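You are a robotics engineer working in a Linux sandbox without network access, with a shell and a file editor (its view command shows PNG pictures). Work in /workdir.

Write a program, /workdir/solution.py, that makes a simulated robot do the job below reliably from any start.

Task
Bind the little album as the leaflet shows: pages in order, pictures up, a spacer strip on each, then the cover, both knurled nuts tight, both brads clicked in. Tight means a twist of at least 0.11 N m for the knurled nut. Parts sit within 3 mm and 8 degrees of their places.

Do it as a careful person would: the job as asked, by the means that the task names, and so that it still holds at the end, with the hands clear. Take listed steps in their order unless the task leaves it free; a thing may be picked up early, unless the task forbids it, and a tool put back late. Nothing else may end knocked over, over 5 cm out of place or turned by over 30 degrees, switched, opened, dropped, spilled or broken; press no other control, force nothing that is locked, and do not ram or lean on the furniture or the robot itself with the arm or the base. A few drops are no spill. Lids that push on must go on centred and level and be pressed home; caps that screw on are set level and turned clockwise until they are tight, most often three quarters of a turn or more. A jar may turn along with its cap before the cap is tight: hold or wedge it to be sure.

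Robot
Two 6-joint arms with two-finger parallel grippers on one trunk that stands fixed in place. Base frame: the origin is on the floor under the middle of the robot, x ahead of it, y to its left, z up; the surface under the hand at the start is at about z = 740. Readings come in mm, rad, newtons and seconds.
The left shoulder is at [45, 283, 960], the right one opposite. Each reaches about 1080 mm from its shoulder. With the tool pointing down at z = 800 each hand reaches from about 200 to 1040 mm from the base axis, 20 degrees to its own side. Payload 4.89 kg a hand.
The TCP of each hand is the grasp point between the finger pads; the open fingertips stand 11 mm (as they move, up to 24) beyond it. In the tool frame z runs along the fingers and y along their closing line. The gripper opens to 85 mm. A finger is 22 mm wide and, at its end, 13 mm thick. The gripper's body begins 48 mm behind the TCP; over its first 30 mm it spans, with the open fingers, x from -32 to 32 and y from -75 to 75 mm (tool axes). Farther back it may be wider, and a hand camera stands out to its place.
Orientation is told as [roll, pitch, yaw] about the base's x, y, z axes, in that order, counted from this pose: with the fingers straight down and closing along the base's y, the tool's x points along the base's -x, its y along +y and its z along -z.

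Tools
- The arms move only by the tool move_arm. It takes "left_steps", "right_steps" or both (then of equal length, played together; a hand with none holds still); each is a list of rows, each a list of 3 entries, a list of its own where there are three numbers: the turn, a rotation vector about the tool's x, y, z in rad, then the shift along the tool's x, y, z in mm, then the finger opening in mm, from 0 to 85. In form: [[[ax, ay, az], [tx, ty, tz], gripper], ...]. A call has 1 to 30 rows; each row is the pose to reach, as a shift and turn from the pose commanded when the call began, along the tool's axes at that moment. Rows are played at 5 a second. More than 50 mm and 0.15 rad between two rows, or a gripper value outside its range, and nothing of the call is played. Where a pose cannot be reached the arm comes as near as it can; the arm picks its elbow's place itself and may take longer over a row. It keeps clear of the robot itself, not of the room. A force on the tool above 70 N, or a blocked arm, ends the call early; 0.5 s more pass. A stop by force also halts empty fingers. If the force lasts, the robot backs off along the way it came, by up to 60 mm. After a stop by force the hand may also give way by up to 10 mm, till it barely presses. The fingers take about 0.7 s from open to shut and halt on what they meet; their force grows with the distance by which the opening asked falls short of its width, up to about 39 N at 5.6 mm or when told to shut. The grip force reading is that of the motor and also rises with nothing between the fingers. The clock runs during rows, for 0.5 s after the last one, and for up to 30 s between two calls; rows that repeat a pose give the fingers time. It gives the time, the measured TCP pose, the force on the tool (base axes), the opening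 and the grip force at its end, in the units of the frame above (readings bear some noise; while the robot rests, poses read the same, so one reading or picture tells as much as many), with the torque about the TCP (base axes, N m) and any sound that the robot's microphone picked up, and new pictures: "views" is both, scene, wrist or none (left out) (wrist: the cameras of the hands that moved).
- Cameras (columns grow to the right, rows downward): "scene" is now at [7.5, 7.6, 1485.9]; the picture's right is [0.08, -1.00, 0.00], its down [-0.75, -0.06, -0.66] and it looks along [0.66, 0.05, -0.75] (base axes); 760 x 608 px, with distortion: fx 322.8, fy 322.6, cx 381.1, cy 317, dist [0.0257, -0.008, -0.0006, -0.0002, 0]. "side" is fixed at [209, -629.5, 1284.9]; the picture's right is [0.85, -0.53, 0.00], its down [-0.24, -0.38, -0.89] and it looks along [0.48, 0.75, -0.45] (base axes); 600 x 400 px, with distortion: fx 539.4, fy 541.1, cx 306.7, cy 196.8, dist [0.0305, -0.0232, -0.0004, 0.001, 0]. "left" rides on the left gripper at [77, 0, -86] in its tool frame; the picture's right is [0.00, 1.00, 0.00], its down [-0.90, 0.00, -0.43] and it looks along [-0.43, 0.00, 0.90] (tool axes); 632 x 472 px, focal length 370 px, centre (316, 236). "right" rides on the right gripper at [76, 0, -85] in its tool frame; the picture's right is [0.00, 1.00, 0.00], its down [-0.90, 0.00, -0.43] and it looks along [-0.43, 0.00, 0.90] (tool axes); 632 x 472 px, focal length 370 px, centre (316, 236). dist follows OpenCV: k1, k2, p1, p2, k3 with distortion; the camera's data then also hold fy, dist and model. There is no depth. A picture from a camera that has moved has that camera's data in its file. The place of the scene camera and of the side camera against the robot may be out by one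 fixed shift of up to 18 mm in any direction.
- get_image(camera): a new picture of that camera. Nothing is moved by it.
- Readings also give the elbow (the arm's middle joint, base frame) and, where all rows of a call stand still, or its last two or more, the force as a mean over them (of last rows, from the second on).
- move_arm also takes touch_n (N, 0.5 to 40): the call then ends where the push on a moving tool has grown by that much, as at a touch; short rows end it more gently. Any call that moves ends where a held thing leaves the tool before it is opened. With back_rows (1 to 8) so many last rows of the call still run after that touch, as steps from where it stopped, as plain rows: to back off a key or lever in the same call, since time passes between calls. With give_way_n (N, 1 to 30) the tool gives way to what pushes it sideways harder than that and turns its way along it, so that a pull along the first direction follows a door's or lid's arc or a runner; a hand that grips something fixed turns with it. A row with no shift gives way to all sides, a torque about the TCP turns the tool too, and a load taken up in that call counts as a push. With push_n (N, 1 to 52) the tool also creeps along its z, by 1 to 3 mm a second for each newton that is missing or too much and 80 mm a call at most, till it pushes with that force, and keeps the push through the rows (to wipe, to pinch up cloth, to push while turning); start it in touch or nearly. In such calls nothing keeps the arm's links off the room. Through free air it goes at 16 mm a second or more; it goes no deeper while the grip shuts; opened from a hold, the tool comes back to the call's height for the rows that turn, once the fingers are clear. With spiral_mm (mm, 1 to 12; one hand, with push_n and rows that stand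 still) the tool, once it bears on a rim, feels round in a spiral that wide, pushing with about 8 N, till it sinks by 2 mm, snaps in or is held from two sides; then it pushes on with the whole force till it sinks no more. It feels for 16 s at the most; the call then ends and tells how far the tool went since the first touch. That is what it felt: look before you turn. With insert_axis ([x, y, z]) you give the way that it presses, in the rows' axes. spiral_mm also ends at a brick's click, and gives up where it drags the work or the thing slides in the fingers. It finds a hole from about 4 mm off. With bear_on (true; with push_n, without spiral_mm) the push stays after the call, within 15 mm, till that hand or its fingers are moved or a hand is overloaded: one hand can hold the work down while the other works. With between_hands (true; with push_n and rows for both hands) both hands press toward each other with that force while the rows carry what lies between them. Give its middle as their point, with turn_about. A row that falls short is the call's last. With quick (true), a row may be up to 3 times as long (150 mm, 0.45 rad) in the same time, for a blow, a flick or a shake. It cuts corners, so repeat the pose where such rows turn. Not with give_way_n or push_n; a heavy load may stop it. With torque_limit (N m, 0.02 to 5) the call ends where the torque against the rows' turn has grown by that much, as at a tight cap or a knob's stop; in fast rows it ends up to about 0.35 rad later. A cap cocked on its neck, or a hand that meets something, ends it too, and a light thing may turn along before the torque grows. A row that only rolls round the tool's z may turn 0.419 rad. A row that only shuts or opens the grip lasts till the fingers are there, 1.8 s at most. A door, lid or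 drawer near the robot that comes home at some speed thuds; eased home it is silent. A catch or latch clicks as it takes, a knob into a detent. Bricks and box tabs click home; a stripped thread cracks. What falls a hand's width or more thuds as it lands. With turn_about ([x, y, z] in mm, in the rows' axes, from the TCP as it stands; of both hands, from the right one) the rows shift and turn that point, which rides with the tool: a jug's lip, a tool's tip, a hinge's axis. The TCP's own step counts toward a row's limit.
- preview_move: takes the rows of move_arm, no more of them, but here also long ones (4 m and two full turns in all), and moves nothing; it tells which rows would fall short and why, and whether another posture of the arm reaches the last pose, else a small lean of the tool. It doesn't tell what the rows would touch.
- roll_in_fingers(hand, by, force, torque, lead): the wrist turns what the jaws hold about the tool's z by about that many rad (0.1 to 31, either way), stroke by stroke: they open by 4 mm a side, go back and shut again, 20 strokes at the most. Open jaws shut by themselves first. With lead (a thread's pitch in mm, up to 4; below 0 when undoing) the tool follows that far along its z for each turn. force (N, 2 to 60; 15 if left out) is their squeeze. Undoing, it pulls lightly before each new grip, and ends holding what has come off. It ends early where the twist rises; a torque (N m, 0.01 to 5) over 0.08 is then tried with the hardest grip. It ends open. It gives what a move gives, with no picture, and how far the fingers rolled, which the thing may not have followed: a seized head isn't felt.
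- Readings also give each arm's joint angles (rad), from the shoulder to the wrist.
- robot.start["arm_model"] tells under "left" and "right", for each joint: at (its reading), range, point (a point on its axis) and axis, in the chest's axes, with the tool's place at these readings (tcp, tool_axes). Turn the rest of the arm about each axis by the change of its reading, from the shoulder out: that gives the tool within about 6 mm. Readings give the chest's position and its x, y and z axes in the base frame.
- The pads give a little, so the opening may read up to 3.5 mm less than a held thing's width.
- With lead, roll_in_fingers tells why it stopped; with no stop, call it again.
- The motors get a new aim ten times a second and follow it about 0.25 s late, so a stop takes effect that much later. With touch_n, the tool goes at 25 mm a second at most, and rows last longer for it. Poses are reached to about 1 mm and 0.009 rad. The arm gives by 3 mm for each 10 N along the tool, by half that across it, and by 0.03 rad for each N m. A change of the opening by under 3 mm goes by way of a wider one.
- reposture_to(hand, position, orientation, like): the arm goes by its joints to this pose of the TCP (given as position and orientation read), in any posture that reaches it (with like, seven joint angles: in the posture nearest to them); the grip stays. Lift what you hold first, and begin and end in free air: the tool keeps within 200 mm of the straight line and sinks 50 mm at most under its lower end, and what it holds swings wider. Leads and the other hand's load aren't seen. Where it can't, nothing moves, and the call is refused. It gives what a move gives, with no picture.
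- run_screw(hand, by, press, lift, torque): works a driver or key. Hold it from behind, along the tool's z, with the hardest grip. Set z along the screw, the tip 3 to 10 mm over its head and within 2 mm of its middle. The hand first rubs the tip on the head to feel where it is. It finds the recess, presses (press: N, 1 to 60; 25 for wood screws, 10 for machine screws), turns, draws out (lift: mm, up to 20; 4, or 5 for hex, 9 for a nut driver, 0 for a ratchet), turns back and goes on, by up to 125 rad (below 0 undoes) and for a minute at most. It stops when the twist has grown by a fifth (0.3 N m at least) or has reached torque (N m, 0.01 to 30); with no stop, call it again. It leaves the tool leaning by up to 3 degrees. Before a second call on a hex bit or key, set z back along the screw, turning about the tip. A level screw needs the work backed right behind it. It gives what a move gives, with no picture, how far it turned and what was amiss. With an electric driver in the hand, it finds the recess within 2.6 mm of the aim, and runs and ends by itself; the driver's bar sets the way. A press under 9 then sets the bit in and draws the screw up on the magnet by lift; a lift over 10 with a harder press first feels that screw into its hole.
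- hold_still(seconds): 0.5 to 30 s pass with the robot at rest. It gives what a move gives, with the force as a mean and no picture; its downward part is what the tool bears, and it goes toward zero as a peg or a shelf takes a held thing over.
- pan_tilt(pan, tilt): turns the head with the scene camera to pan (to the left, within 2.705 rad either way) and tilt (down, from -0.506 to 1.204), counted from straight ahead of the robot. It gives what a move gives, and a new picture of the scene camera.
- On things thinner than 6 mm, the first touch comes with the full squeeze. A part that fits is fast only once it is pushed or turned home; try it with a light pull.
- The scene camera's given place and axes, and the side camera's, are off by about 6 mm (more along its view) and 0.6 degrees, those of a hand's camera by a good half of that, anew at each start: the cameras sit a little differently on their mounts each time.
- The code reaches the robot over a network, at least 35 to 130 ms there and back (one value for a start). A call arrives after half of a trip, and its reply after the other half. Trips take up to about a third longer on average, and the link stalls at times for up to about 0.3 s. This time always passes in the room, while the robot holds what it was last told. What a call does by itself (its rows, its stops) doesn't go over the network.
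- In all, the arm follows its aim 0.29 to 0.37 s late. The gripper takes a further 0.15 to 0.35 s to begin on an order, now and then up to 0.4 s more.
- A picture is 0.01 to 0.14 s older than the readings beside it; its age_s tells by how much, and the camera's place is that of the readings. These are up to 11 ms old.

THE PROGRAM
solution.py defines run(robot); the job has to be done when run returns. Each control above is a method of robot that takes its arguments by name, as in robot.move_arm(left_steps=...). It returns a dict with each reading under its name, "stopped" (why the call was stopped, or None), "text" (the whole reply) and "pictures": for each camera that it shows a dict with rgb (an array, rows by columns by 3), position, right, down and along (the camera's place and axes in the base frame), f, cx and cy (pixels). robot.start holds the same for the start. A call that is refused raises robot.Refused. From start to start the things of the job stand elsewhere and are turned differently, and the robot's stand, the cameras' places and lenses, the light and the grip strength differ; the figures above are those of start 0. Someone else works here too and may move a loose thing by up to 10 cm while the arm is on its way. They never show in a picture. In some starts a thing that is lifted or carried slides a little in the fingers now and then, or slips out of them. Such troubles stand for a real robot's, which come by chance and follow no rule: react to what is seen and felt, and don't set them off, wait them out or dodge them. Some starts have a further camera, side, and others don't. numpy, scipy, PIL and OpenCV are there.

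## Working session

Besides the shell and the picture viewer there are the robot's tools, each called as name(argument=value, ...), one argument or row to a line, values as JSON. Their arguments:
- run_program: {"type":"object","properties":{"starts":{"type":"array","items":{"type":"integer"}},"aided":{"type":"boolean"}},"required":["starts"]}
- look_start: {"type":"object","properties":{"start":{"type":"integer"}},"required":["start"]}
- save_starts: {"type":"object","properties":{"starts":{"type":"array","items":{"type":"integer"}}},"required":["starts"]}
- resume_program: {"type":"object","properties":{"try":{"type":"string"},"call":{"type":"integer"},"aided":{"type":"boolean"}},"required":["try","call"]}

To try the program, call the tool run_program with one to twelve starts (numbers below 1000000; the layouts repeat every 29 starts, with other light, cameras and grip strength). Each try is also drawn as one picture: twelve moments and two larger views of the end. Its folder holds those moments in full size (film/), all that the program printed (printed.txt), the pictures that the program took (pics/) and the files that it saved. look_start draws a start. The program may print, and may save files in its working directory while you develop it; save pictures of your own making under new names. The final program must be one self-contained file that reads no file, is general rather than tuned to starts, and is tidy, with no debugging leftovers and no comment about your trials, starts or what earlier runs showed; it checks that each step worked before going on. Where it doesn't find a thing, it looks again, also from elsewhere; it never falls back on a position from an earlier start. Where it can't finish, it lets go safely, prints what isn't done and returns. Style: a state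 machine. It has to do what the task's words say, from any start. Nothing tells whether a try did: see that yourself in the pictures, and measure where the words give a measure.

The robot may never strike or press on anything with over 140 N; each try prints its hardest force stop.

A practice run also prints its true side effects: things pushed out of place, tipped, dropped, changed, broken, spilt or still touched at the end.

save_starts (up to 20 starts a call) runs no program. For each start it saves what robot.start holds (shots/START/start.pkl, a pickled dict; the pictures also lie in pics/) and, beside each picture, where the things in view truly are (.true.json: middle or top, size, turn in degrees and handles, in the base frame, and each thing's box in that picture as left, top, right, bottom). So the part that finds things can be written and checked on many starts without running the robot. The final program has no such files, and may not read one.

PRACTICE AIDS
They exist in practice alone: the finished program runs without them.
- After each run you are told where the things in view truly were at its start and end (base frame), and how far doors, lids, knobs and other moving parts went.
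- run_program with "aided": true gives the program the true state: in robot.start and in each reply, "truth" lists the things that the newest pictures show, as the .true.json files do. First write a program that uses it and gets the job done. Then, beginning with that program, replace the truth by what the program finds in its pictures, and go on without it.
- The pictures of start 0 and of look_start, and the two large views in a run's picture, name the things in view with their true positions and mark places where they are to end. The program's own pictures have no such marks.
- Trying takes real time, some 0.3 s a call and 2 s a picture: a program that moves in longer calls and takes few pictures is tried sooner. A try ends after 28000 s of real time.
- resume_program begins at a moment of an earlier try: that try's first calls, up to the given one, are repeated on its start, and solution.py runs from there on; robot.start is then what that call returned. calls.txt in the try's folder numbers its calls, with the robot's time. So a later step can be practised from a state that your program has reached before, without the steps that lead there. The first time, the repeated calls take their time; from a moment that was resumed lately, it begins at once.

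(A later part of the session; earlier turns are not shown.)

run_program(
  starts=[132,133,134,135,136,137,138,139],
)

```text
start 132: the program ran to its end; ended at 1025 s after 420 calls; force stops 0; side effects: none; picture: runs/039_start132/film.png
truly, at the start (base frame, mm): red page middle [651.0, 350.0, 761.0], turned -90.0 degrees; spacer strip middle [551.0, 69.0, 751.0], turned 25.0 degrees; yellow page middle [548.0, 207.0, 761.0], turned -90.0 degrees; spacer strip middle [591.0, -323.0, 747.0], turned -21.0 degrees; blue page middle [754.0, 207.0, 761.0], turned -90.0 degrees; spacer strip middle [758.0, -283.0, 751.0], turned 49.0 degrees; green page middle [548.0, 350.0, 761.0], turned -90.0 degrees; spacer strip middle [482.0, -165.0, 751.0], turned 102.0 degrees; purple page middle [651.0, 207.0, 761.0], turned -90.0 degrees; spacer strip middle [676.0, -205.0, 751.0], turned 53.0 degrees; front cover middle [754.0, 350.0, 761.0], turned -90.0 degrees; knurled nut middle [615.0, -2.0, 755.0], turned -26.0 degrees; knurled nut middle [818.0, -184.0, 748.0], turned -5.0 degrees; daisy brad middle [549.0, -179.0, 757.0], turned -89.0 degrees; daisy brad middle [507.0, -290.0, 757.0], turned -73.0 degrees; album project board middle [643.0, 55.0, 750.0], turned -90.0 degrees
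truly, at the end (base frame, mm): red page middle [683.0, 55.0, 758.0], turned -90.0 degrees; spacer strip middle [703.0, 55.0, 760.0], turned 91.0 degrees; yellow page middle [684.0, 54.0, 765.0], turned -89.0 degrees; spacer strip middle [704.0, 55.0, 788.0], turned 90.0 degrees; blue page middle [683.0, 55.0, 772.0], turned -90.0 degrees; spacer strip middle [703.0, 55.0, 781.0], turned 90.0 degrees; green page middle [683.0, 55.0, 779.0], turned -90.0 degrees; spacer strip middle [703.0, 56.0, 774.0], turned 90.0 degrees; purple page middle [683.0, 55.0, 786.0], turned -90.0 degrees; spacer strip middle [702.0, 56.0, 767.0], turned 91.0 degrees; front cover middle [683.0, 54.0, 792.0], turned -90.0 degrees; knurled nut middle [703.0, 91.0, 801.0], turned -126.0 degrees; knurled nut middle [703.0, 19.0, 801.0], turned -58.0 degrees; daisy brad middle [669.0, 95.0, 798.0], turned -89.0 degrees; daisy brad middle [669.0, 13.0, 798.0], turned -31.0 degrees; folded teal baby t-shirt middle [657.0, -606.0, 770.0], turned -89.0 degrees
The knurled nut is tight: it resists 0.22 N m.
The knurled nut is tight: it resists 0.22 N m.
The daisy brad has clicked in.
The daisy brad has clicked in.
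The album is bound.

start 133: the program ran to its end; ended at 1095 s after 485 calls; force stops 0; side effects: none; picture: runs/039_start133/film.png
truly, at the start (base frame, mm): red page middle [651.0, 200.0, 761.0], turned -90.0 degrees; spacer strip middle [574.0, -283.0, 756.0], turned 100.0 degrees; yellow page middle [548.0, 57.0, 761.0], turned -90.0 degrees; spacer strip middle [594.0, -149.0, 756.0], turned 71.0 degrees; blue page middle [754.0, 57.0, 761.0], turned -90.0 degrees; spacer strip middle [748.0, -107.0, 751.0], turned -101.0 degrees; green page middle [548.0, 200.0, 761.0], turned -90.0 degrees; spacer strip middle [633.0, -439.0, 751.0], turned 84.0 degrees; purple page middle [651.0, 57.0, 761.0], turned -90.0 degrees; spacer strip middle [677.0, -509.0, 742.0], turned 45.0 degrees; front cover middle [754.0, 200.0, 761.0], turned -90.0 degrees; knurled nut middle [511.0, -238.0, 755.0], turned -152.0 degrees; knurled nut middle [789.0, -413.0, 755.0], turned 115.0 degrees; daisy brad middle [488.0, -185.0, 757.0], turned 87.0 degrees; daisy brad middle [530.0, -107.0, 757.0], turned 77.0 degrees; album project board middle [643.0, -95.0, 750.0], turned -90.0 degrees
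truly, at the end (base frame, mm): red page middle [681.0, -100.0, 758.0], turned -90.0 degrees; spacer strip middle [702.0, -99.0, 774.0], turned 90.0 degrees; yellow page middle [683.0, -98.0, 765.0], turned -90.0 degrees; spacer strip middle [702.0, -100.0, 767.0], turned 90.0 degrees; blue page middle [683.0, -99.0, 772.0], turned -90.0 degrees; spacer strip middle [701.0, -98.0, 760.0], turned -90.0 degrees; green page middle [682.0, -99.0, 779.0], turned -90.0 degrees; spacer strip middle [703.0, -99.0, 781.0], turned 90.0 degrees; purple page middle [683.0, -99.0, 786.0], turned -90.0 degrees; spacer strip middle [702.0, -99.0, 788.0], turned 90.0 degrees; front cover middle [682.0, -99.0, 793.0], turned -90.0 degrees; knurled nut middle [702.0, -135.0, 801.0], turned 142.0 degrees; knurled nut middle [702.0, -63.0, 801.0], turned 48.0 degrees; daisy brad middle [668.0, -140.0, 798.0], turned 118.0 degrees; daisy brad middle [668.0, -58.0, 798.0], turned 148.0 degrees; folded teal baby t-shirt middle [658.0, -756.0, 770.0], turned -89.0 degrees
The blue page slipped out of the fingers.
The blue page is not yet in its place.
The knurled nut is tight: it resists 0.22 N m.
The knurled nut is tight: it resists 0.22 N m.
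The daisy brad has clicked in.
The daisy brad has clicked in.
The album is bound.

start 134: the program ran to its end; ended at 1116 s after 489 calls; force stops 0; side effects: none; picture: runs/039_start134/film.png
truly, at the start (base frame, mm): red page middle [751.0, 200.0, 761.0], turned -90.0 degrees; spacer strip middle [663.0, -64.0, 751.0], turned 57.0 degrees; yellow page middle [648.0, 57.0, 761.0], turned -90.0 degrees; spacer strip middle [625.0, -391.0, 751.0], turned 160.0 degrees; blue page middle [854.0, 57.0, 761.0], turned -90.0 degrees; spacer strip middle [923.0, -373.0, 747.0], turned -106.0 degrees; green page middle [648.0, 200.0, 761.0], turned -90.0 degrees; spacer strip middle [866.0, -206.0, 760.0], turned 65.0 degrees; purple page middle [751.0, 57.0, 761.0], turned -90.0 degrees; spacer strip middle [862.0, -305.0, 756.0], turned -168.0 degrees; front cover middle [854.0, 200.0, 761.0], turned -90.0 degrees; knurled nut middle [863.0, -142.0, 755.0], turned 129.0 degrees; knurled nut middle [839.0, -417.0, 755.0], turned -105.0 degrees; daisy brad middle [596.0, -232.0, 757.0], turned 65.0 degrees; daisy brad middle [615.0, -285.0, 757.0], turned 19.0 degrees; album project board middle [743.0, -95.0, 750.0], turned -90.0 degrees
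truly, at the end (base frame, mm): red page middle [783.0, -95.0, 758.0], turned -90.0 degrees; spacer strip middle [804.0, -95.0, 760.0], turned 90.0 degrees; yellow page middle [784.0, -95.0, 765.0], turned -90.0 degrees; spacer strip middle [803.0, -95.0, 788.0], turned -90.0 degrees; blue page middle [784.0, -95.0, 772.0], turned -90.0 degrees; spacer strip middle [803.0, -95.0, 781.0], turned -90.0 degrees; green page middle [783.0, -96.0, 779.0], turned -90.0 degrees; spacer strip middle [803.0, -94.0, 767.0], turned 90.0 degrees; purple page middle [783.0, -96.0, 786.0], turned -90.0 degrees; spacer strip middle [803.0, -95.0, 774.0], turned -90.0 degrees; front cover middle [784.0, -95.0, 792.0], turned -90.0 degrees; knurled nut middle [803.0, -59.0, 801.0], turned 36.0 degrees; knurled nut middle [804.0, -131.0, 801.0], turned -153.0 degrees; daisy brad middle [770.0, -136.0, 798.0], turned 89.0 degrees; daisy brad middle [769.0, -54.0, 798.0], turned 30.0 degrees; folded teal baby t-shirt middle [758.0, -756.0, 770.0], turned -89.0 degrees
The spacer strip slipped out of the fingers.
The knurled nut is tight: it resists 0.22 N m.
The knurled nut is tight: it resists 0.22 N m.
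The daisy brad has clicked in.
The daisy brad has clicked in.
The album is bound.

start 135: the program ran to its end; ended at 1011 s after 451 calls; force stops 0; side effects: none; picture: runs/039_start135/film.png
truly, at the start (base frame, mm): red page middle [751.0, 250.0, 761.0], turned -90.0 degrees; spacer strip middle [597.0, -303.0, 751.0], turned 46.0 degrees; yellow page middle [648.0, 107.0, 761.0], turned -90.0 degrees; spacer strip middle [686.0, -161.0, 758.0], turned -169.0 degrees; blue page middle [854.0, 107.0, 761.0], turned -90.0 degrees; spacer strip middle [657.0, -431.0, 742.0], turned 0.0 degrees; green page middle [648.0, 250.0, 761.0], turned -90.0 degrees; spacer strip middle [900.0, -353.0, 751.0], turned -28.0 degrees; purple page middle [751.0, 107.0, 761.0], turned -90.0 degrees; spacer strip middle [752.0, -209.0, 751.0], turned 132.0 degrees; front cover middle [854.0, 250.0, 761.0], turned -90.0 degrees; knurled nut middle [872.0, -53.0, 755.0], turned 167.0 degrees; knurled nut middle [812.0, -446.0, 746.0], turned -94.0 degrees; daisy brad middle [871.0, -252.0, 757.0], turned 8.0 degrees; daisy brad middle [710.0, -89.0, 757.0], turned -170.0 degrees; album project board middle [743.0, -45.0, 750.0], turned -90.0 degrees
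truly, at the end (base frame, mm): red page middle [783.0, -44.0, 758.0], turned -91.0 degrees; spacer strip middle [803.0, -46.0, 774.0], turned 90.0 degrees; yellow page middle [783.0, -45.0, 765.0], turned -91.0 degrees; spacer strip middle [802.0, -45.0, 760.0], turned -91.0 degrees; blue page middle [784.0, -45.0, 772.0], turned -91.0 degrees; spacer strip middle [804.0, -45.0, 788.0], turned 89.0 degrees; green page middle [784.0, -44.0, 779.0], turned -91.0 degrees; spacer strip middle [803.0, -45.0, 781.0], turned -91.0 degrees; purple page middle [784.0, -45.0, 786.0], turned -91.0 degrees; spacer strip middle [803.0, -46.0, 767.0], turned 90.0 degrees; front cover middle [783.0, -45.0, 792.0], turned -91.0 degrees; knurled nut middle [803.0, -81.0, 801.0], turned 94.0 degrees; knurled nut middle [804.0, -9.0, 801.0], turned -123.0 degrees; daisy brad middle [768.0, -85.0, 798.0], turned 90.0 degrees; daisy brad middle [770.0, -3.0, 798.0], turned 150.0 degrees; folded teal baby t-shirt middle [758.0, -706.0, 770.0], turned -89.0 degrees
The spacer strip slipped out of the fingers.
The spacer strip is not yet in its place.
The knurled nut is tight: it resists 0.22 N m.
The knurled nut is not seen where it was.
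The knurled nut slipped out of the fingers.
The knurled nut is tight: it resists 0.22 N m.
The daisy brad has clicked in.
The daisy brad has clicked in.
The album is bound.

start 136: the program ran to its end; ended at 979 s after 429 calls; force stops 0; side effects: none; picture: runs/039_start136/film.png
truly, at the start (base frame, mm): red page middle [701.0, 300.0, 761.0], turned -90.0 degrees; spacer strip middle [594.0, -213.0, 758.0], turned -81.0 degrees; yellow page middle [598.0, 157.0, 761.0], turned -90.0 degrees; spacer strip middle [816.0, -196.0, 760.0], turned -72.0 degrees; blue page middle [804.0, 157.0, 761.0], turned -90.0 degrees; spacer strip middle [804.0, -350.0, 751.0], turned -68.0 degrees; green page middle [598.0, 300.0, 761.0], turned -90.0 degrees; spacer strip middle [533.0, -238.0, 751.0], turned 109.0 degrees; purple page middle [701.0, 157.0, 761.0], turned -90.0 degrees; spacer strip middle [532.0, -77.0, 751.0], turned 65.0 degrees; front cover middle [804.0, 300.0, 761.0], turned -90.0 degrees; knurled nut middle [617.0, -336.0, 755.0], turned -68.0 degrees; knurled nut middle [570.0, -328.0, 755.0], turned 45.0 degrees; daisy brad middle [833.0, -66.0, 757.0], turned -156.0 degrees; daisy brad middle [676.0, -106.0, 757.0], turned -154.0 degrees; album project board middle [693.0, 5.0, 750.0], turned -90.0 degrees
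truly, at the end (base frame, mm): red page middle [733.0, 5.0, 758.0], turned -90.0 degrees; spacer strip middle [752.0, 4.0, 774.0], turned -90.0 degrees; yellow page middle [732.0, 5.0, 765.0], turned -90.0 degrees; spacer strip middle [753.0, 4.0, 767.0], turned -90.0 degrees; blue page middle [733.0, 5.0, 772.0], turned -90.0 degrees; spacer strip middle [753.0, 5.0, 788.0], turned -91.0 degrees; green page middle [733.0, 5.0, 779.0], turned -90.0 degrees; spacer strip middle [753.0, 5.0, 781.0], turned 90.0 degrees; purple page middle [732.0, 5.0, 786.0], turned -90.0 degrees; spacer strip middle [752.0, 4.0, 760.0], turned 90.0 degrees; front cover middle [733.0, 5.0, 793.0], turned -90.0 degrees; knurled nut middle [752.0, -31.0, 801.0], turned -129.0 degrees; knurled nut middle [752.0, 41.0, 801.0], turned -20.0 degrees; daisy brad middle [719.0, 46.0, 798.0], turned -150.0 degrees; daisy brad middle [719.0, -36.0, 798.0], turned -150.0 degrees; folded teal baby t-shirt middle [707.0, -656.0, 770.0], turned -89.0 degrees
The purple page slipped out of the fingers.
The purple page is not yet in its place.
The knurled nut is tight: it resists 0.17 N m.
The knurled nut is tight: it resists 0.17 N m.
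The daisy brad has clicked in.
The daisy brad has clicked in.
The album is bound.

start 137: the program ran to its end; ended at 916 s after 398 calls; force stops 0; side effects: none; picture: runs/039_start137/film.png
truly, at the start (base frame, mm): red page middle [601.0, 250.0, 761.0], turned -90.0 degrees; spacer strip middle [630.0, -458.0, 742.0], turned 54.0 degrees; yellow page middle [498.0, 107.0, 761.0], turned -90.0 degrees; spacer strip middle [489.0, -32.0, 751.0], turned -122.0 degrees; blue page middle [704.0, 107.0, 761.0], turned -90.0 degrees; spacer strip middle [448.0, -321.0, 751.0], turned 53.0 degrees; green page middle [498.0, 250.0, 761.0], turned -90.0 degrees; spacer strip middle [536.0, -86.0, 751.0], turned 146.0 degrees; purple page middle [601.0, 107.0, 761.0], turned -90.0 degrees; spacer strip middle [722.0, -362.0, 751.0], turned -119.0 degrees; front cover middle [704.0, 250.0, 761.0], turned -90.0 degrees; knurled nut middle [693.0, -249.0, 755.0], turned -16.0 degrees; knurled nut middle [626.0, -265.0, 755.0], turned 75.0 degrees; daisy brad middle [612.0, -143.0, 757.0], turned 3.0 degrees; daisy brad middle [589.0, -227.0, 757.0], turned 11.0 degrees; back cover middle [633.0, -45.0, 778.0], turned -90.0 degrees
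truly, at the end (base frame, mm): red page middle [633.0, -45.0, 758.0], turned -90.0 degrees; spacer strip middle [654.0, -44.0, 788.0], turned 90.0 degrees; yellow page middle [634.0, -46.0, 765.0], turned -90.0 degrees; spacer strip middle [653.0, -44.0, 767.0], turned -90.0 degrees; blue page middle [633.0, -44.0, 772.0], turned -90.0 degrees; spacer strip middle [653.0, -45.0, 781.0], turned 90.0 degrees; green page middle [634.0, -45.0, 779.0], turned -90.0 degrees; spacer strip middle [653.0, -44.0, 760.0], turned 90.0 degrees; purple page middle [634.0, -45.0, 786.0], turned -90.0 degrees; spacer strip middle [653.0, -45.0, 774.0], turned -90.0 degrees; front cover middle [634.0, -45.0, 792.0], turned -90.0 degrees; knurled nut middle [654.0, -81.0, 801.0], turned -96.0 degrees; knurled nut middle [653.0, -9.0, 801.0], turned -16.0 degrees; daisy brad middle [620.0, -86.0, 798.0], turned -30.0 degrees; daisy brad middle [620.0, -4.0, 798.0], turned 29.0 degrees; folded teal baby t-shirt middle [608.0, -706.0, 770.0], turned -89.0 degrees
The knurled nut is tight: it resists 0.19 N m.
The knurled nut is tight: it resists 0.19 N m.
The daisy brad has clicked in.
The daisy brad has clicked in.
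The album is bound.

start 138: the program ran to its end; ended at 793 s after 321 calls; force stops 0; side effects: none; picture: runs/039_start138/film.png
truly, at the start (base frame, mm): red page middle [801.0, 350.0, 761.0], turned -90.0 degrees; spacer strip middle [827.0, -344.0, 747.0], turned 72.0 degrees; yellow page middle [698.0, 207.0, 761.0], turned -90.0 degrees; spacer strip middle [894.0, -317.0, 749.0], turned -76.0 degrees; blue page middle [904.0, 207.0, 761.0], turned -90.0 degrees; spacer strip middle [736.0, 115.0, 751.0], turned 0.0 degrees; green page middle [698.0, 350.0, 761.0], turned -90.0 degrees; spacer strip middle [669.0, -193.0, 751.0], turned 144.0 degrees; purple page middle [801.0, 207.0, 761.0], turned -90.0 degrees; spacer strip middle [694.0, -282.0, 751.0], turned 179.0 degrees; front cover middle [904.0, 350.0, 761.0], turned -90.0 degrees; knurled nut middle [765.0, -374.0, 746.0], turned 66.0 degrees; knurled nut middle [880.0, -127.0, 755.0], turned 10.0 degrees; daisy brad middle [620.0, 58.0, 747.0], turned 166.0 degrees; daisy brad middle [925.0, -229.0, 757.0], turned -174.0 degrees
truly, at the end (base frame, mm): red page middle [833.0, 56.0, 758.0], turned -90.0 degrees; spacer strip middle [847.0, 21.0, 793.0], turned 74.0 degrees; yellow page middle [833.0, 55.0, 765.0], turned -90.0 degrees; spacer strip middle [852.0, 55.0, 780.0], turned -90.0 degrees; blue page middle [832.0, 55.0, 772.0], turned -90.0 degrees; spacer strip middle [853.0, 55.0, 760.0], turned -90.0 degrees; green page middle [833.0, 56.0, 779.0], turned -90.0 degrees; spacer strip middle [852.0, 56.0, 767.0], turned 91.0 degrees; purple page middle [833.0, 55.0, 785.0], turned -90.0 degrees; spacer strip middle [852.0, 55.0, 773.0], turned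 -89.0 degrees; front cover middle [904.0, 350.0, 761.0], turned -90.0 degrees; knurled nut middle [765.0, -374.0, 746.0], turned 66.0 degrees; knurled nut middle [880.0, -127.0, 755.0], turned 10.0 degrees; daisy brad middle [620.0, 58.0, 747.0], turned 165.0 degrees; daisy brad middle [925.0, -229.0, 757.0], turned -174.0 degrees; folded teal baby t-shirt middle [807.0, -606.0, 770.0], turned -89.0 degrees
The yellow page slipped out of the fingers.
The yellow page is not yet in its place.
The spacer strip slipped out of the fingers on the posts.
The spacer strip slipped out of the fingers.
The spacer strip is not yet in its place.
The spacer strip was not reached: the fingers touched something.
The spacer strip was not gripped well.
The spacer strip slipped out of the fingers.
The spacer strip is not yet in its place.
Stopped in SURVEY: no spacer strip was found
Not done: spacer strip, front cover, knurled nut, knurled nut, daisy brad, daisy brad

start 139: the program ran to its end; ended at 1044 s after 470 calls; force stops 0; side effects: none; picture: runs/039_start139/film.png
truly, at the start (base frame, mm): red page middle [651.0, 300.0, 761.0], turned -90.0 degrees; spacer strip middle [507.0, 43.0, 751.0], turned -9.0 degrees; yellow page middle [548.0, 157.0, 761.0], turned -90.0 degrees; spacer strip middle [567.0, -382.0, 742.0], turned -19.0 degrees; blue page middle [754.0, 157.0, 761.0], turned -90.0 degrees; spacer strip middle [543.0, -70.0, 751.0], turned 1.0 degrees; green page middle [548.0, 300.0, 761.0], turned -90.0 degrees; spacer strip middle [507.0, -237.0, 751.0], turned -67.0 degrees; purple page middle [651.0, 157.0, 761.0], turned -90.0 degrees; spacer strip middle [747.0, -281.0, 751.0], turned 72.0 degrees; front cover middle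 [754.0, 300.0, 761.0], turned -90.0 degrees; knurled nut middle [792.0, -125.0, 755.0], turned 156.0 degrees; knurled nut middle [652.0, -261.0, 755.0], turned -24.0 degrees; daisy brad middle [664.0, -405.0, 748.0], turned 0.0 degrees; daisy brad middle [799.0, -320.0, 757.0], turned -85.0 degrees; album project board middle [643.0, 5.0, 750.0], turned -90.0 degrees
truly, at the end (base frame, mm): red page middle [682.0, 5.0, 758.0], turned -91.0 degrees; spacer strip middle [703.0, 6.0, 767.0], turned -91.0 degrees; yellow page middle [683.0, 5.0, 765.0], turned -91.0 degrees; spacer strip middle [702.0, 5.0, 781.0], turned 89.0 degrees; blue page middle [683.0, 5.0, 772.0], turned -91.0 degrees; spacer strip middle [702.0, 6.0, 760.0], turned -91.0 degrees; green page middle [682.0, 6.0, 779.0], turned -91.0 degrees; spacer strip middle [702.0, 5.0, 774.0], turned -91.0 degrees; purple page middle [682.0, 5.0, 786.0], turned -91.0 degrees; spacer strip middle [702.0, 5.0, 788.0], turned 89.0 degrees; front cover middle [683.0, 5.0, 792.0], turned -90.0 degrees; knurled nut middle [702.0, -30.0, 801.0], turned 70.0 degrees; knurled nut middle [703.0, 42.0, 801.0], turned -118.0 degrees; daisy brad middle [669.0, 46.0, 798.0], turned -30.0 degrees; daisy brad middle [669.0, -36.0, 798.0], turned -30.0 degrees; folded teal baby t-shirt middle [658.0, -656.0, 770.0], turned -89.0 degrees
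The red page has shifted in the fingers.
The spacer strip slipped out of the fingers.
The spacer strip is not yet in its place.
The knurled nut is not seen where it was.
The knurled nut is tight: it resists 0.22 N m.
The knurled nut is tight: it resists 0.22 N m.
The daisy brad has clicked in.
The daisy brad has clicked in.
The album is bound.
```

```bash
cd /workdir && ls runs/039_start138/pics | grep png | tail -75 | tr '\n' ' '; ls runs/039_start138/film
```

```text
149_left.png 161_left.png 163_right.png 164_right.png 165_right.png 171_right.png 182_left.png 183_left.png 184_left.png 185_left.png 190_left.png 202_left.png 204_right.png 205_right.png 206_right.png 219_right.png 220_right.png 222_left.png 229_left.png 235_left.png 237_right.png 238_right.png 240_right.png 243_right.png 244_right.png 245_right.png 250_right.png 251_right.png 253_right.png 264_right.png 265_right.png 268_left.png 273_left.png 281_left.png 282_left.png 283_left.png 285_left.png 290_left.png 298_left.png 301_right.png 302_right.png 303_right.png 314_right.png 315_right.png 318_left.png 325_left.png 332_left.png 334_right.png 335_right.png 337_right.png 338_right.png 339_right.png 340_right.png 341_right.png 342_right.png 344_left.png 345_left.png 346_left.png 347_left.png 349_right.png 351_right.png 352_right.png 353_right.png 354_right.png 355_right.png 356_right.png 357_right.png 359_left.png 360_left.png 361_left.png 362_left.png 365_right.png 366_right.png 367_right.png 368_right.png 00_0s.png
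01_27s.png
02_65s.png
03_108s.png
04_142s.png
05_177s.png
06_253s.png
07_320s.png
08_402s.png
09_502s.png
10_695s.png
11_793s.png
```

```bash
cd /workdir && cat src/p3_vision.py
```

```text
# ---------------------------------------------------------------------------
# Seeing
# ---------------------------------------------------------------------------

def log_tints(image):
    logs = np.log(image.astype(np.float32) + 4)
    return logs[..., :2] - logs[..., 1:]


def likeness(tints, tint):
    """From 0 to 1: how much of a pixel is of this tint rather than grey."""
    size = norm(tint)
    along = tints @ np.float32(tint) / size ** 2
    across = abs(tints @ np.float32([tint[1], -tint[0]])) / size
    most = 1.8 if tint == WOOD else 3.0
    return (np.clip((along - 0.44) / 0.2, 0, 1) * np.clip((most - along) / 0.2, 0, 1)
            * np.clip((0.18 - across) / 0.05, 0, 1)).astype(np.float32)


def board_from_scene(picture):
    """Where the coloured pages on their rests put the board, and how many pages agree."""
    step, z = 4.0, TABLE_HEIGHT + BOARD_THICKNESS
    xs, ys = np.arange(250, 1250, step), np.arange(-500, 800, step)
    points = corners(xs, ys, [z + RAIL_TOP]) - picture["position"]
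    axes = np.array([picture["right"], picture["down"], picture["along"]])
    lens = np.array([[picture["f"], 0, picture["cx"]], [0, picture.get("fy", picture["f"]), picture["cy"]], [0, 0, 1]])
    rays = points @ axes.T
    rays[:, 2] = np.maximum(rays[:, 2], 0.5 * norm(rays[:, :2], axis=1))
    pixels = cv2.projectPoints(rays, np.zeros(3), np.zeros(3), lens, np.array(picture.get("dist", np.zeros(5))))[0]
    image = cv2.remap(picture["rgb"], pixels.reshape(len(xs), len(ys), 2).astype(np.float32), None, cv2.INTER_LINEAR)
    tints = log_tints(image)
    tints -= np.median(tints[image.min(axis=2) > 40], axis=0)
    shares = [np.minimum(cv2.blur(likeness(tints, kind.tints[0]), (28, 14)) / 0.5, 1.3) for kind in PAGES + [COVER]]
    best = (-1.0, None)
    for yaw in sorted(np.arange(-0.3, 0.31, 0.05), key=abs):
        offsets = [np.round(spin(yaw)[:2, :2] @ rest / step).astype(int) for rest in PAGE_RESTS.values()]
        votes = sum(np.roll(share, -offset, axis=(0, 1)) for share, offset in zip(shares, offsets))
        votes = cv2.GaussianBlur(votes, (0, 0), 1.5)
        i, j = np.unravel_index(votes.argmax(), votes.shape)
        if votes[i, j] > best[0] + 0.15:
            best = (float(votes[i, j]), pose([xs[i], ys[j], z], spin(yaw)))
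    return best


class View:
    """A hand camera's picture, with its place and with what the fingers leave free."""

    def __init__(self, arm):
        picture = arm.reply["pictures"][arm.side]
        self.arm, self.focal = arm, picture["f"]
        self.middle = np.array([picture["cx"], picture["cy"]]) - 0.5
        self.image = cv2.GaussianBlur(picture["rgb"].astype(np.float32), (0, 0), 0.6)
        self.hand_in_base = pose(arm.reply[arm.side + "_position"], camera_axes(picture) @ arm.stated_eye[:3, :3].T)
        self.width = arm.width
        self.update()

    def update(self):
        """Takes over the arm's present calibration."""
        self.hand = inv(self.arm.board) @ self.hand_in_base
        self.camera = self.hand @ self.arm.eye
        self.tints = log_tints(self.image) - self.arm.felt
        self.free = ~self.cover([apply(self.hand, piece) for piece in finger_solids(self.width)], grow=2)
        self.free[-75:, :50] = self.free[-75:, -50:] = False
        self.evidences = {}

    def project(self, points, camera=None):
        camera = self.camera if camera is None else camera
        rays = (np.asarray(points) - camera[:3, 3]) @ camera[:3, :3]
        return rays[..., :2] / np.maximum(rays[..., 2:], 5.0) * self.focal + self.middle

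    def sample(self, image, points):
        """An image's values at a grid of points; 0 outside it."""
        mode = cv2.INTER_NEAREST if image.dtype == np.uint8 else cv2.INTER_LINEAR
        return cv2.remap(image, self.project(points).astype(np.float32), None, mode)

    def cover(self, solids, grow=0):
        """The pixels that these convex pieces cover."""
        mask = np.zeros(self.image.shape[:2], np.uint8)
        for piece in solids:
            cv2.fillConvexPoly(mask, cv2.convexHull(np.round(self.project(piece)).astype(np.int32)), 1)
        return cv2.dilate(mask, np.ones((2 * grow + 1,) * 2, np.uint8)) > 0

    def evidence(self, kind, bench):
        """For each of a kind's tints where it shows, and how much each pixel counts."""
        if kind not in self.evidences:
            layers = np.dstack([likeness(self.tints, tint) for tint in kind.tints])
            hidden = self.cover([box_corners(box, 0.8) for box in bench.lookalikes(kind)], grow=1)
            body = layers[..., 0]
            if kind is NUT:
                green = self.image[..., 1]
                glare = (green > np.clip(0.92 * green.max(), 195, 215)) & (self.tints[..., 0] < 0.08)
                body[glare & (self.tints[..., 1] > 0.15)] = 1
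                hidden |= glare & (body < 0.5) & ((self.tints[..., 1] > 0.02) | (green > 0.97 * green.max()))
            if kind is BRAD:
                layers[..., 1] = np.maximum(layers[..., 1], likeness(self.tints, ORANGE))
                amid = cv2.morphologyEx(body, cv2.MORPH_CLOSE, cv2.getStructuringElement(cv2.MORPH_ELLIPSE, (41, 41)))
                body[:] = np.maximum(body, amid * (norm(self.tints, axis=2) > 0.25) - layers[..., 1])
            if kind in (NUT, STRIP):
                light = self.image[..., 0] * body
                around = cv2.morphologyEx(light, cv2.MORPH_CLOSE, cv2.getStructuringElement(cv2.MORPH_ELLIPSE, (25, 25)))
                body *= np.clip((self.image[..., 0] / (around + 1) - 0.6) / 0.2, 0, 1)
            self.evidences[kind] = layers, (self.free * ~hidden).astype(np.float32)
        return self.evidences[kind]


def camera_axes(picture):
    return Rotation.from_matrix(np.c_[picture["right"], picture["down"], picture["along"]]).as_matrix()


def top_edges(x, y, size_x, size_y, z, outward=1):
    """Points along a level rectangle, each with the direction that leads off the wood."""
    rows = []
    for axis, half, other in ((0, size_x / 2, size_y / 2), (1, size_y / 2, size_x / 2)):
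        for side, offset in itertools.product((-1, 1), np.linspace(2.5 - other, other - 2.5, max(2, round(other / 1.8)))):
            row = np.array([x, y, z, 0, 0, 0], float)
            row[[axis, 1 - axis, 3 + axis]] += side * half, offset, side * outward
            rows.append(row)
    return np.array(rows)


BOARD_EDGES = np.vstack([top_edges(0, 0, 77.5, 131.5, 4.7), top_edges(0, 0, 57.9, 111.9, 4.7, -1)]
                        + [top_edges(x, y, size_x - 0.2, size_y - 0.2, top) for x, y, size_x, size_y, _, top in PEGS + [BLOCK]])


def find_edges(view, camera, free, reach):
    """Looks for the woodwork's top edges within reach pixels of where they should show."""
    points, outward = BOARD_EDGES[:, :3], BOARD_EDGES[:, 3:]
    pixels = view.project(points, camera)
    along = view.project(points + 0.3 * np.cross(UP, outward), camera) - pixels
    normals = np.c_[along[:, 1], -along[:, 0]] / (norm(along, axis=1)[:, None] + 1e-9)
    normals *= np.sign(((view.project(points + 0.3 * outward, camera) - pixels) * normals).sum(1))[:, None]
    steps = np.arange(-reach - 2.5, reach + 2.6, 0.5)
    line = (pixels[:, None] + normals[:, None] * steps[None, :, None]).astype(np.float32)
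    seen = cv2.remap(free.astype(np.uint8), line, None, cv2.INTER_NEAREST).all(axis=1)
    profile = cv2.remap(view.image, line, None, cv2.INTER_LINEAR)
    wood = cv2.remap(likeness(view.tints, WOOD), line, None, cv2.INTER_LINEAR)[:, :-8]
    light = profile.sum(axis=2)
    drop = (light[:, 3:-5] - light[:, 5:-3]) / math.sqrt(3)
    peak = (drop >= np.roll(drop, 1, axis=1)) & (drop > np.roll(drop, -1, axis=1))
    bright = (light[:, :-8] / (light.max(axis=1, keepdims=True) + 1)) ** 4
    merit = peak * drop * wood * bright / (1 + (steps[4:-4] / (1.5 * reach)) ** 2)
    rows, best = np.arange(len(points)), np.clip(merit.argmax(axis=1), 1, merit.shape[1] - 2)
    before, at, after = (drop[rows, best + k] for k in (-1, 0, 1))
    offset = steps[4:-4][best] + 0.25 * np.clip((before - after) / np.minimum(before - 2 * at + after, -1e-6), -1, 1)
    found = seen & (merit[rows, best] > 3)
    return points[found], (pixels + normals * offset[:, None])[found], normals[found]


def board_shift(four):
    return nudge([*four[:3], 0, 0, four[3]])


def fit_board(views, bench, spread, reaches):
    """Fits the camera's mount (6 numbers) and the board's place (4) to the woodwork's edges.

    spread tells how far each number may be off. Returns the numbers, how many edges fit and their share."""
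    def cameras(x):
        return [inv(board_shift(x[6:])) @ view.camera @ nudge(x[:6]) for view in views]

    def misses(x):
        return np.concatenate([((view.project(points, camera) - pixels) * normals).sum(1)
                               for view, camera, (points, pixels, normals) in zip(views, cameras(x), edges)])

    free = [view.free & ~view.cover([box_corners(box) for box in bench.boxes()]) for view in views]
    x = np.zeros(10)
    for reach in reaches:
        edges = [find_edges(view, camera, mask, reach) for view, camera, mask in zip(views, cameras(x), free)]
        loss = "soft_l1" if reach > 4 else "cauchy"
        x = spread * least_squares(lambda s: np.r_[misses(s * spread), 0.3 * s], x / spread, loss=loss,
                                   f_scale=max(0.3, reach / 8), x_scale=1 / np.maximum(spread, 0.1), max_nfev=15).x
    good = abs(misses(x)) < 0.7
    return x, int(good.sum()), good.mean() if len(good) else 0.0


def best_match(maps, templates):
    """For each cell the best score of any template on any map, and which map and template gave it."""
    scores = np.array([[cv2.filter2D(values, -1, template, borderType=cv2.BORDER_REPLICATE) for template in templates]
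                       for values in maps]).reshape(-1, *maps[0].shape)
    return scores.max(axis=0), np.divmod(scores.argmax(axis=0), len(templates))


def jig_from_view(view):
    """The shift of the board that lays the jig and the pegs on the wood in a view."""
    step, xs, ys = 1.5, np.arange(-240, 240.1, 1.5), np.arange(-300, 300.1, 1.5)
    grid = corners(xs, ys, [5]).reshape(len(xs), len(ys), 3)
    wood = view.sample(likeness(view.tints, WOOD) * view.free, grid).astype(np.float32)
    teal = view.sample(likeness(view.tints, TEAL) * view.free, grid).astype(np.float32)
    yaws, local = np.arange(-0.15, 0.151, 0.025), corners(*[np.arange(-84, 84.1, step)] * 2, [0]).reshape(113, 113, 3)
    templates = []
    for yaw in yaws:
        x, y, _ = np.moveaxis(abs(local @ spin(yaw)), 2, 0)
        inside, rim = (x < 28) & (y < 55), (x > 29) & (x < 38.5) & (y < 65.5) | (y > 56) & (y < 65.5) & (x < 38.5)
        templates.append(np.float32(rim / rim.sum() - inside / inside.sum()) / 2)
    score, (_, which) = best_match([wood - teal], templates)
    i, j = np.unravel_index(score.argmax(), score.shape)
    return float(score[i, j]), pose([xs[i], ys[j], 0], spin(yaws[which[i, j]]))


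def footprint_template(kind, yaw, step):
    """Weights that add up a kind's tint over its footprint and take off what lies around it."""
    reach = step * math.ceil((70 if kind.flat else 22) / step)
    axis = np.arange(-reach, reach + 0.1, step)
    x, y, _ = np.moveaxis(corners(axis, axis, [0]).reshape(len(axis), len(axis), 3) @ spin(yaw), 2, 0)
    if kind is STRIP:
        inside = (abs(x) < 5.5) & (abs(y) < 53)
        around = (abs(x) > 12) & (abs(x) < 18) & (abs(y) < 53) | (abs(x) < 6) & (abs(y) > 58)
    elif kind.flat:
        inside = (abs(x) < 27) & (abs(y) < 54) & ((x > 12) | (abs(y) > 44))
        around = (abs(x) < 36) & (abs(y) < 63) & ((abs(x) > 31) | (abs(y) > 58)) | (abs(x + 8) < 12) & (abs(y) < 30)
    else:
        inside, around = np.hypot(x, y) < 9, abs(np.hypot(x, y) - 19) < 3
    return np.float32(inside / inside.sum() - (0.4 if kind.flat else 0.8) * around / around.sum())


def spot(kind, views, bench, centre, radius, heights):
    """Likely poses of parts of a kind at one of these heights, the best first, as (score, pose)."""
    step = 2.0 if kind.flat else 1.5
    cells = bench.cells[bench.window(centre, radius)]
    xs, ys = (np.arange(cells[0, 0, k], cells[-1, -1, k], step) for k in (0, 1))
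    grid = corners(xs, ys, [0]).reshape(len(xs), len(ys), 3)
    allowed, album = bench.may_hold_parts(grid[..., 0], grid[..., 1]), bench.album()

    def mosaic(z):
        total, weights = np.full(grid.shape[:2], 0.3e-4), np.full(grid.shape[:2], 1e-4)
        for view in views:
            layers, weight = view.evidence(kind, bench)
            shown = layers[..., 0]
            if kind is BRAD:
                shown = np.minimum(layers.sum(axis=2), cv2.morphologyEx(shown, cv2.MORPH_CLOSE, np.ones((35, 35))))
            nearness = (300 / norm(grid - view.camera[:3, 3], axis=2)) ** 8
            total += nearness * view.sample(shown * weight, grid + UP * z)
            weights += nearness * view.sample(weight, grid + UP * z)
        return np.float32(total / weights) * ((z > album[5] - 5) | (abs(grid[..., :2]) > np.divide(album[2:4], 2)).any(axis=2))

    maps = [mosaic(z) for z in heights]
    yaws = np.radians(range(0, 180, 6) if kind is STRIP else range(0, 360, 10) if kind.flat else [0])
    score, (which_map, which_yaw) = best_match(maps, [footprint_template(kind, yaw, step) for yaw in yaws])
    score[~allowed] = 0
    found = []
    while score.max() > 0.42 and len(found) < 10:
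        i, j = np.unravel_index(score.argmax(), score.shape)
        place = pose([xs[i], ys[j], heights[which_map[i, j]]], spin(yaws[which_yaw[i, j]]))
        found.append((float(score[i, j]), place))
        x, y, _ = np.moveaxis(abs(apply(inv(place), grid)), 2, 0)
        score[(x < (18 if kind is STRIP else 60)) & (y < 85) if kind.flat else np.hypot(x, y) < 21] = 0
    return found


class Matcher:
    """Draws a part's model into some views and moves it until it covers the part's tints."""

    FINE = 3

    def __init__(self, kind, views, bench, near, room=12):
        self.kind, self.patches = kind, []
        self.pieces = [piece for piece, _ in kind.solids] + kind.marks
        self.points, self.splits = np.vstack(self.pieces), np.cumsum([len(piece) for piece in self.pieces])[:-1]
        self.middles = np.array([piece.mean(axis=0) for piece, _ in kind.solids])
        for view in views:
            layers, weight = view.evidence(kind, bench)
            if bench.album_may_hide(near[:3, 3], view.camera[:3, 3]):
                weight = weight * ~view.cover([box_corners(bench.album(), 0.5)])
            pixels = view.project(apply(near, self.points))
            margin = room * view.focal / norm(near[:3, 3] - view.camera[:3, 3])
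            (u0, v0), (u1, v1) = (np.clip(np.round(edge), 0, weight.shape[::-1]).astype(int)
                                  for edge in (pixels.min(axis=0) - margin, pixels.max(axis=0) + margin))
            if u1 - u0 > 15 and v1 - v0 > 15:
                self.patches.append((view, np.array([u0, v0]), layers[v0:v1, u0:u1], weight[v0:v1, u0:u1, None]))

    def draw(self, place, view, corner, layers):
        if self.kind is NUT and place[2, 2] < 0:
            place = flipped(place)
        pixels = (view.project(apply(place, self.points)) - corner + 0.5) * self.FINE - 0.5
        hulls = [cv2.convexHull(piece) for piece in np.split(np.round(pixels * 16).astype(np.int32), self.splits)]
        eye = apply(inv(place), view.camera[:3, 3])
        height, width = layers.shape[:2]
        canvas = np.zeros((height * self.FINE, width * self.FINE, 3 if self.kind is BRAD else 1), np.uint8)
        for k in np.argsort(-norm(self.middles - eye, axis=1)):
            cv2.fillConvexPoly(canvas, hulls[k], (255 * np.eye(3)[self.kind.solids[k][1]]).tolist(), shift=4)
        if eye[2] > 0:
            for hull in hulls[len(self.middles):]:
                cv2.fillConvexPoly(canvas, hull, 0, shift=4)
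        drawn = np.atleast_3d(cv2.resize(canvas, (width, height), interpolation=cv2.INTER_AREA)) * np.float32(1 / 255)
        if self.kind is BRAD:
            return drawn[..., :2] + drawn[..., 2:] * np.dstack([1 - layers[..., 1], layers[..., 1]])
        return drawn

    def misses(self, place, blur):
        """The blurred difference between drawing and pictures, thinned out to match the blur."""
        skip = max(1, int(blur))
        parts = [cv2.GaussianBlur((self.draw(place, view, corner, layers) - layers) * weight, (0, 0), blur)
                 for view, corner, layers, weight in self.patches]
        return np.concatenate([part[::skip, ::skip].ravel() for part in parts] + [[0.0]]) * skip

    def cost(self, place, blur=1.0):
        return float(np.square(self.misses(place, blur)).sum())

    def refine(self, place, spread, blurs=(4, 2, 1), axes=None):
        """Gauss-Newton. spread tells how far each of the six numbers of a nudge, in these axes, may go."""
        pivot = pose(place[:3, 3], place[:3, :3] if axes is None else axes)
        spread = np.asarray(spread, float)
        moving, x = np.flatnonzero(spread), np.zeros(6)
        probes = np.array([0.4, 0.4, 0.6, 1, 3, 1] if self.kind.flat else [0.4, 0.4, 0.6, 5, 5, 5])

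        def moved(six):
            return pivot @ nudge(six) @ inv(pivot) @ place

        def total(six, residual):
            return residual @ residual + np.square(six[moving] / spread[moving]).sum()

        for blur in blurs:
            residual = self.misses(moved(x), blur)
            for _ in range(5):
                slopes = np.array([(self.misses(moved(x + np.diag(probes)[k]), blur) - residual) / probes[k] for k in moving])
                stiffness = np.diag(1 / spread[moving] ** 2)
                change = np.zeros(6)
                change[moving] = -np.linalg.solve(slopes @ slopes.T + stiffness, slopes @ residual + stiffness @ x[moving])
                trials = [(x + share * change, self.misses(moved(x + share * change), blur)) for share in (0.5, 1, 2)]
                best = min(trials, key=lambda trial: total(*trial))
                gain = total(x, residual) - total(*best)
                if gain > 0:
                    x, residual = best
                if gain < 0.004 * total(x, residual):
                    break
        return moved(x)

    def agreement(self, place, unseen=0.0):
        """The share of the model that shows its tints, in the worst of the views that see it well.

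        If none does, the best view counts; if that sees hardly any of it, the answer is unseen."""
        results = [(0.12, unseen)]
        for view, corner, layers, weight in self.patches:
            drawn = self.draw(place, view, corner, layers).sum(axis=2, keepdims=True)
            seen, tinted = (drawn * weight).sum(), (drawn * weight * np.minimum(layers.sum(axis=2, keepdims=True), 1)).sum()
            results.append(((seen - 30) / (drawn.sum() + 1), tinted / (seen + 1e-6)))
        return float(min((share for visible, share in results if visible > 0.3), default=max(results)[1]))


def attitudes(kind, place):
    """Poses to start from: the ways that a part may lie."""
    if kind.flat:
        turns = [(0.25, 0, 0), (0.6, 0, 0), (0, 0.8, 0)] + [(0, 0.35, 0)] * (kind is not STRIP)
        return [place] + [place @ pose(axes=turn(side * np.array(vector))) for vector in turns for side in (-1, 1)]
    rings = ((0.0, 1), (0.55, 8), (1.05, 10), (1.57, 12))
    leans = [(lean, k * 2 * math.pi / count) for lean, count in rings for k in range(count)]
    if kind is BRAD:
        leans += [(math.pi - lean, way) for lean, way in leans if lean < 1.5]
    spins = np.arange(3) * math.pi / 9 if kind is BRAD else [0.0]
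    return [pose(place[:3, 3], spin(way) @ turn([lean, 0, 0]) @ spin(twist)) for lean, way in leans for twist in spins]


def levelled(place, z):
    return pose([*place[:2, 3], z], spin(heading(place)))


@dataclass
class Sighting:
    """A part as it was seen: its pose, whether it lies level, and how well the model fits."""
    place: np.ndarray
    level: bool
    agreement: float


def shows_collar(views, place):
    """Whether a nut's upper face bears the collar of its underside, whose wall shows as a dark arc."""
    darkness = []
    for view in views:
        eye = apply(inv(place), view.camera[:3, 3])
        rays = math.atan2(eye[1], eye[0]) + np.linspace(-0.7, 0.7, 9)
        grid = np.array([[[r * math.cos(ray), r * math.sin(ray), 5.0] for r in np.arange(2, 11.1, 0.25)] for ray in rays])
        light = view.sample(view.image[..., 0], apply(place, grid))
        dip = 1 - (light + 1) / (cv2.morphologyEx(light, cv2.MORPH_CLOSE, np.ones((1, 15))) + 1)
        darkness.append(np.median(dip[:, 8:-8].max(axis=1)))
    return max(darkness) > 0.2


def shows_pin(views, place):
    """Whether a brad's upper face bears the pin, which is darker than its surroundings, while the eye is brighter."""
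    middle = apply(place, [circle(0, 0, radius, [6.0], 24) for radius in (0.6, 1.2, 1.8)])
    around = apply(place, [circle(0, 0, radius, [5.0], 24) for radius in (4.8, 5.5, 6.2)])
    return np.mean([np.percentile(view.sample(view.image[..., 1], middle), 30)
                    / (np.median(view.sample(view.image[..., 1], around)) + 1) for view in views]) < 1


def faces_mixed_up(kind, views, place, top):
    """Whether a fitted pose has a part's underside where its top is."""
    face_down = place[2, 2] < 0
    if kind.flat:
        return kind is STRIP and face_down
    if abs(place[2, 2]) < 0.45:
        return kind is NUT and place[:3, 2] @ top < 0
    return face_down != (shows_collar if kind is NUT else shows_pin)(views, flipped(place) if face_down else place)


def fit_part(kind, views, bench, rough, top=UP):
    """The pose of the part near a rough one, from views that show it from different sides.

    top is the way that the top of a nut is believed to face, should it stand on its rim."""
    matcher = Matcher(kind, views, bench, rough)
    spread = [10, 10, 10, 30, 60, 20] if kind.flat else [10, 10, 10, 60, 60, 0 if kind is NUT else 60]
    starts = sorted(attitudes(kind, rough), key=lambda place: matcher.cost(place, 2))[:5]
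    fits = [matcher.refine(place, spread, (4, 2)) for place in starts + [rough]]
    place = matcher.refine(min(fits, key=matcher.cost), spread, (1,))
    if faces_mixed_up(kind, views, place, top):
        place = matcher.refine(flipped(place), spread, (2, 1)) if kind is BRAD else flipped(place)
    inverted = place[2, 2] < 0
    upright = flipped(place) if inverted else place
    height = bench.support(kind, place) + (kind.top if inverted else kind.rest)
    pitched = kind.flat and abs(place[2, 1]) > 0.035
    nothing_to_lean_on = kind is NUT and np.ptp(bench.fixed[bench.window(place[:3, 3], 17)]) == 0
    most_tilt = 0.45 if kind is STRIP or inverted or nothing_to_lean_on else 0.22
    level = abs(height - place[2, 3]) < 3 + inverted and not pitched and tilt(upright) < most_tilt
    # Against the bright table a strip looks narrow, as if it were rolled; but one that lies this low cannot be.
    if kind is STRIP and not pitched and place[2, 3] < kind.rest + 2.5 - BOARD_THICKNESS:
        level, height = True, kind.rest - BOARD_THICKNESS
    if level:
        place = levelled(upright, height)
        place = matcher.refine(flipped(place) if inverted else place, [5, 5, 0, 0, 0, spread[5]], (1,))
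    return Sighting(place, level, matcher.agreement(place) * bench.has_room_for(kind, place))


def spot_leaning(kind, views, bench, centre):
    """The rough pose of a page or strip in any attitude: it is where the rays through its tint cross. None if they do not."""
    across, heights = np.arange(-96, 97, 3), np.arange(-6, 85, 3)
    grid = corners(centre[0] + across, centre[1] + across, heights).reshape(-1, len(heights), 3)
    shown = bench.may_hold_parts(grid[..., 0], grid[..., 1]) * 1.0
    for view in views:
        layers, weight = view.evidence(kind, bench)
        shown *= view.sample(layers[..., 0] * weight, grid)
    lumps = ndimage.label(shown.reshape(len(across), len(across), -1) > 0.5, np.ones((3, 3, 3)))[0].ravel()
    middles = [grid.reshape(-1, 3)[lumps == k].mean(axis=0) for k in np.flatnonzero(np.bincount(lumps) > 200) if k]
    if not middles:
        return None
    middle = min(middles, key=lambda point: norm((point - centre)[:2]))
    matcher = Matcher(kind, views, bench, pose(middle), room=50)
    turns = [(0.4, 0, 0), (0.8, 0, 0), (1.15, 0, 0)] + [(0, 0.6, 0), (0, 1.1, 0)] * (kind is not STRIP)
    starts = [pose(middle, spin(yaw) @ turn(side * np.array(vector))) for vector in turns for side in (-1, 1)
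              for yaw in np.arange(18) * math.pi / (18 if kind is STRIP else 9)]
    starts.sort(key=lambda place: matcher.cost(place, 4))
    return min((matcher.refine(place, [20, 20, 20, 40, 40, 40], (8, 4)) for place in starts[:6]), key=matcher.cost)


def sight(kind, views, bench, centre, top, least_score):
    """The part of a kind that close views show nearest to a spot, or None."""
    def distance(place):
        return norm((place[:3, 3] - centre)[:2])

    highest = min(bench.fixed[bench.window(centre, 50)].max(), POST_TOP) if abs(centre[0]) < 90 else RAIL_TOP
    found = spot(kind, views, bench, centre, 170, kind.rest + np.arange(-BOARD_THICKNESS, max(highest, RAIL_TOP) + 1, 9))
    found = [place for score, place in found if score > least_score]
    sighting = fit_part(kind, views, bench, min(found, key=distance), top) if found else None
    doubtful = sighting is None or sighting.agreement < 0.85
    if kind.flat and (doubtful or distance(sighting.place) > 50):
        rough = spot_leaning(kind, views, bench, centre)
        leaning = None if rough is None else fit_part(kind, views, bench, rough)
        if leaning and leaning.agreement > 0.85 and (doubtful or distance(leaning.place) < distance(sighting.place)):
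            return leaning
    return sighting
```

```bash
cd /workdir && cat > tmp/mont.py <<'EOF'
import cv2, numpy as np, sys, glob
d=sys.argv[1]+'/pics/'; cols=int(sys.argv[2]); sc=float(sys.argv[3])
ims=[]
for n in sys.argv[4:]:
    f=sorted(glob.glob(d+'%03d_*.png'%int(n)))[0]
    im=cv2.resize(cv2.imread(f),None,fx=sc,fy=sc,interpolation=cv2.INTER_AREA); cv2.putText(im,f.split('/')[-1][:-4],(4,16),0,0.5,(0,0,255),1); ims.append(im)
while len(ims)%cols: ims.append(ims[0]*0)
cv2.imwrite('tmp/m.png',np.vstack([np.hstack(ims[k:k+cols]) for k in range(0,len(ims),cols)]))
EOF
python tmp/mont.py runs/039_start138 4 0.72 314 315 318 325 332 334 335 337 338 339 340 341
```

```text
(no output)
```

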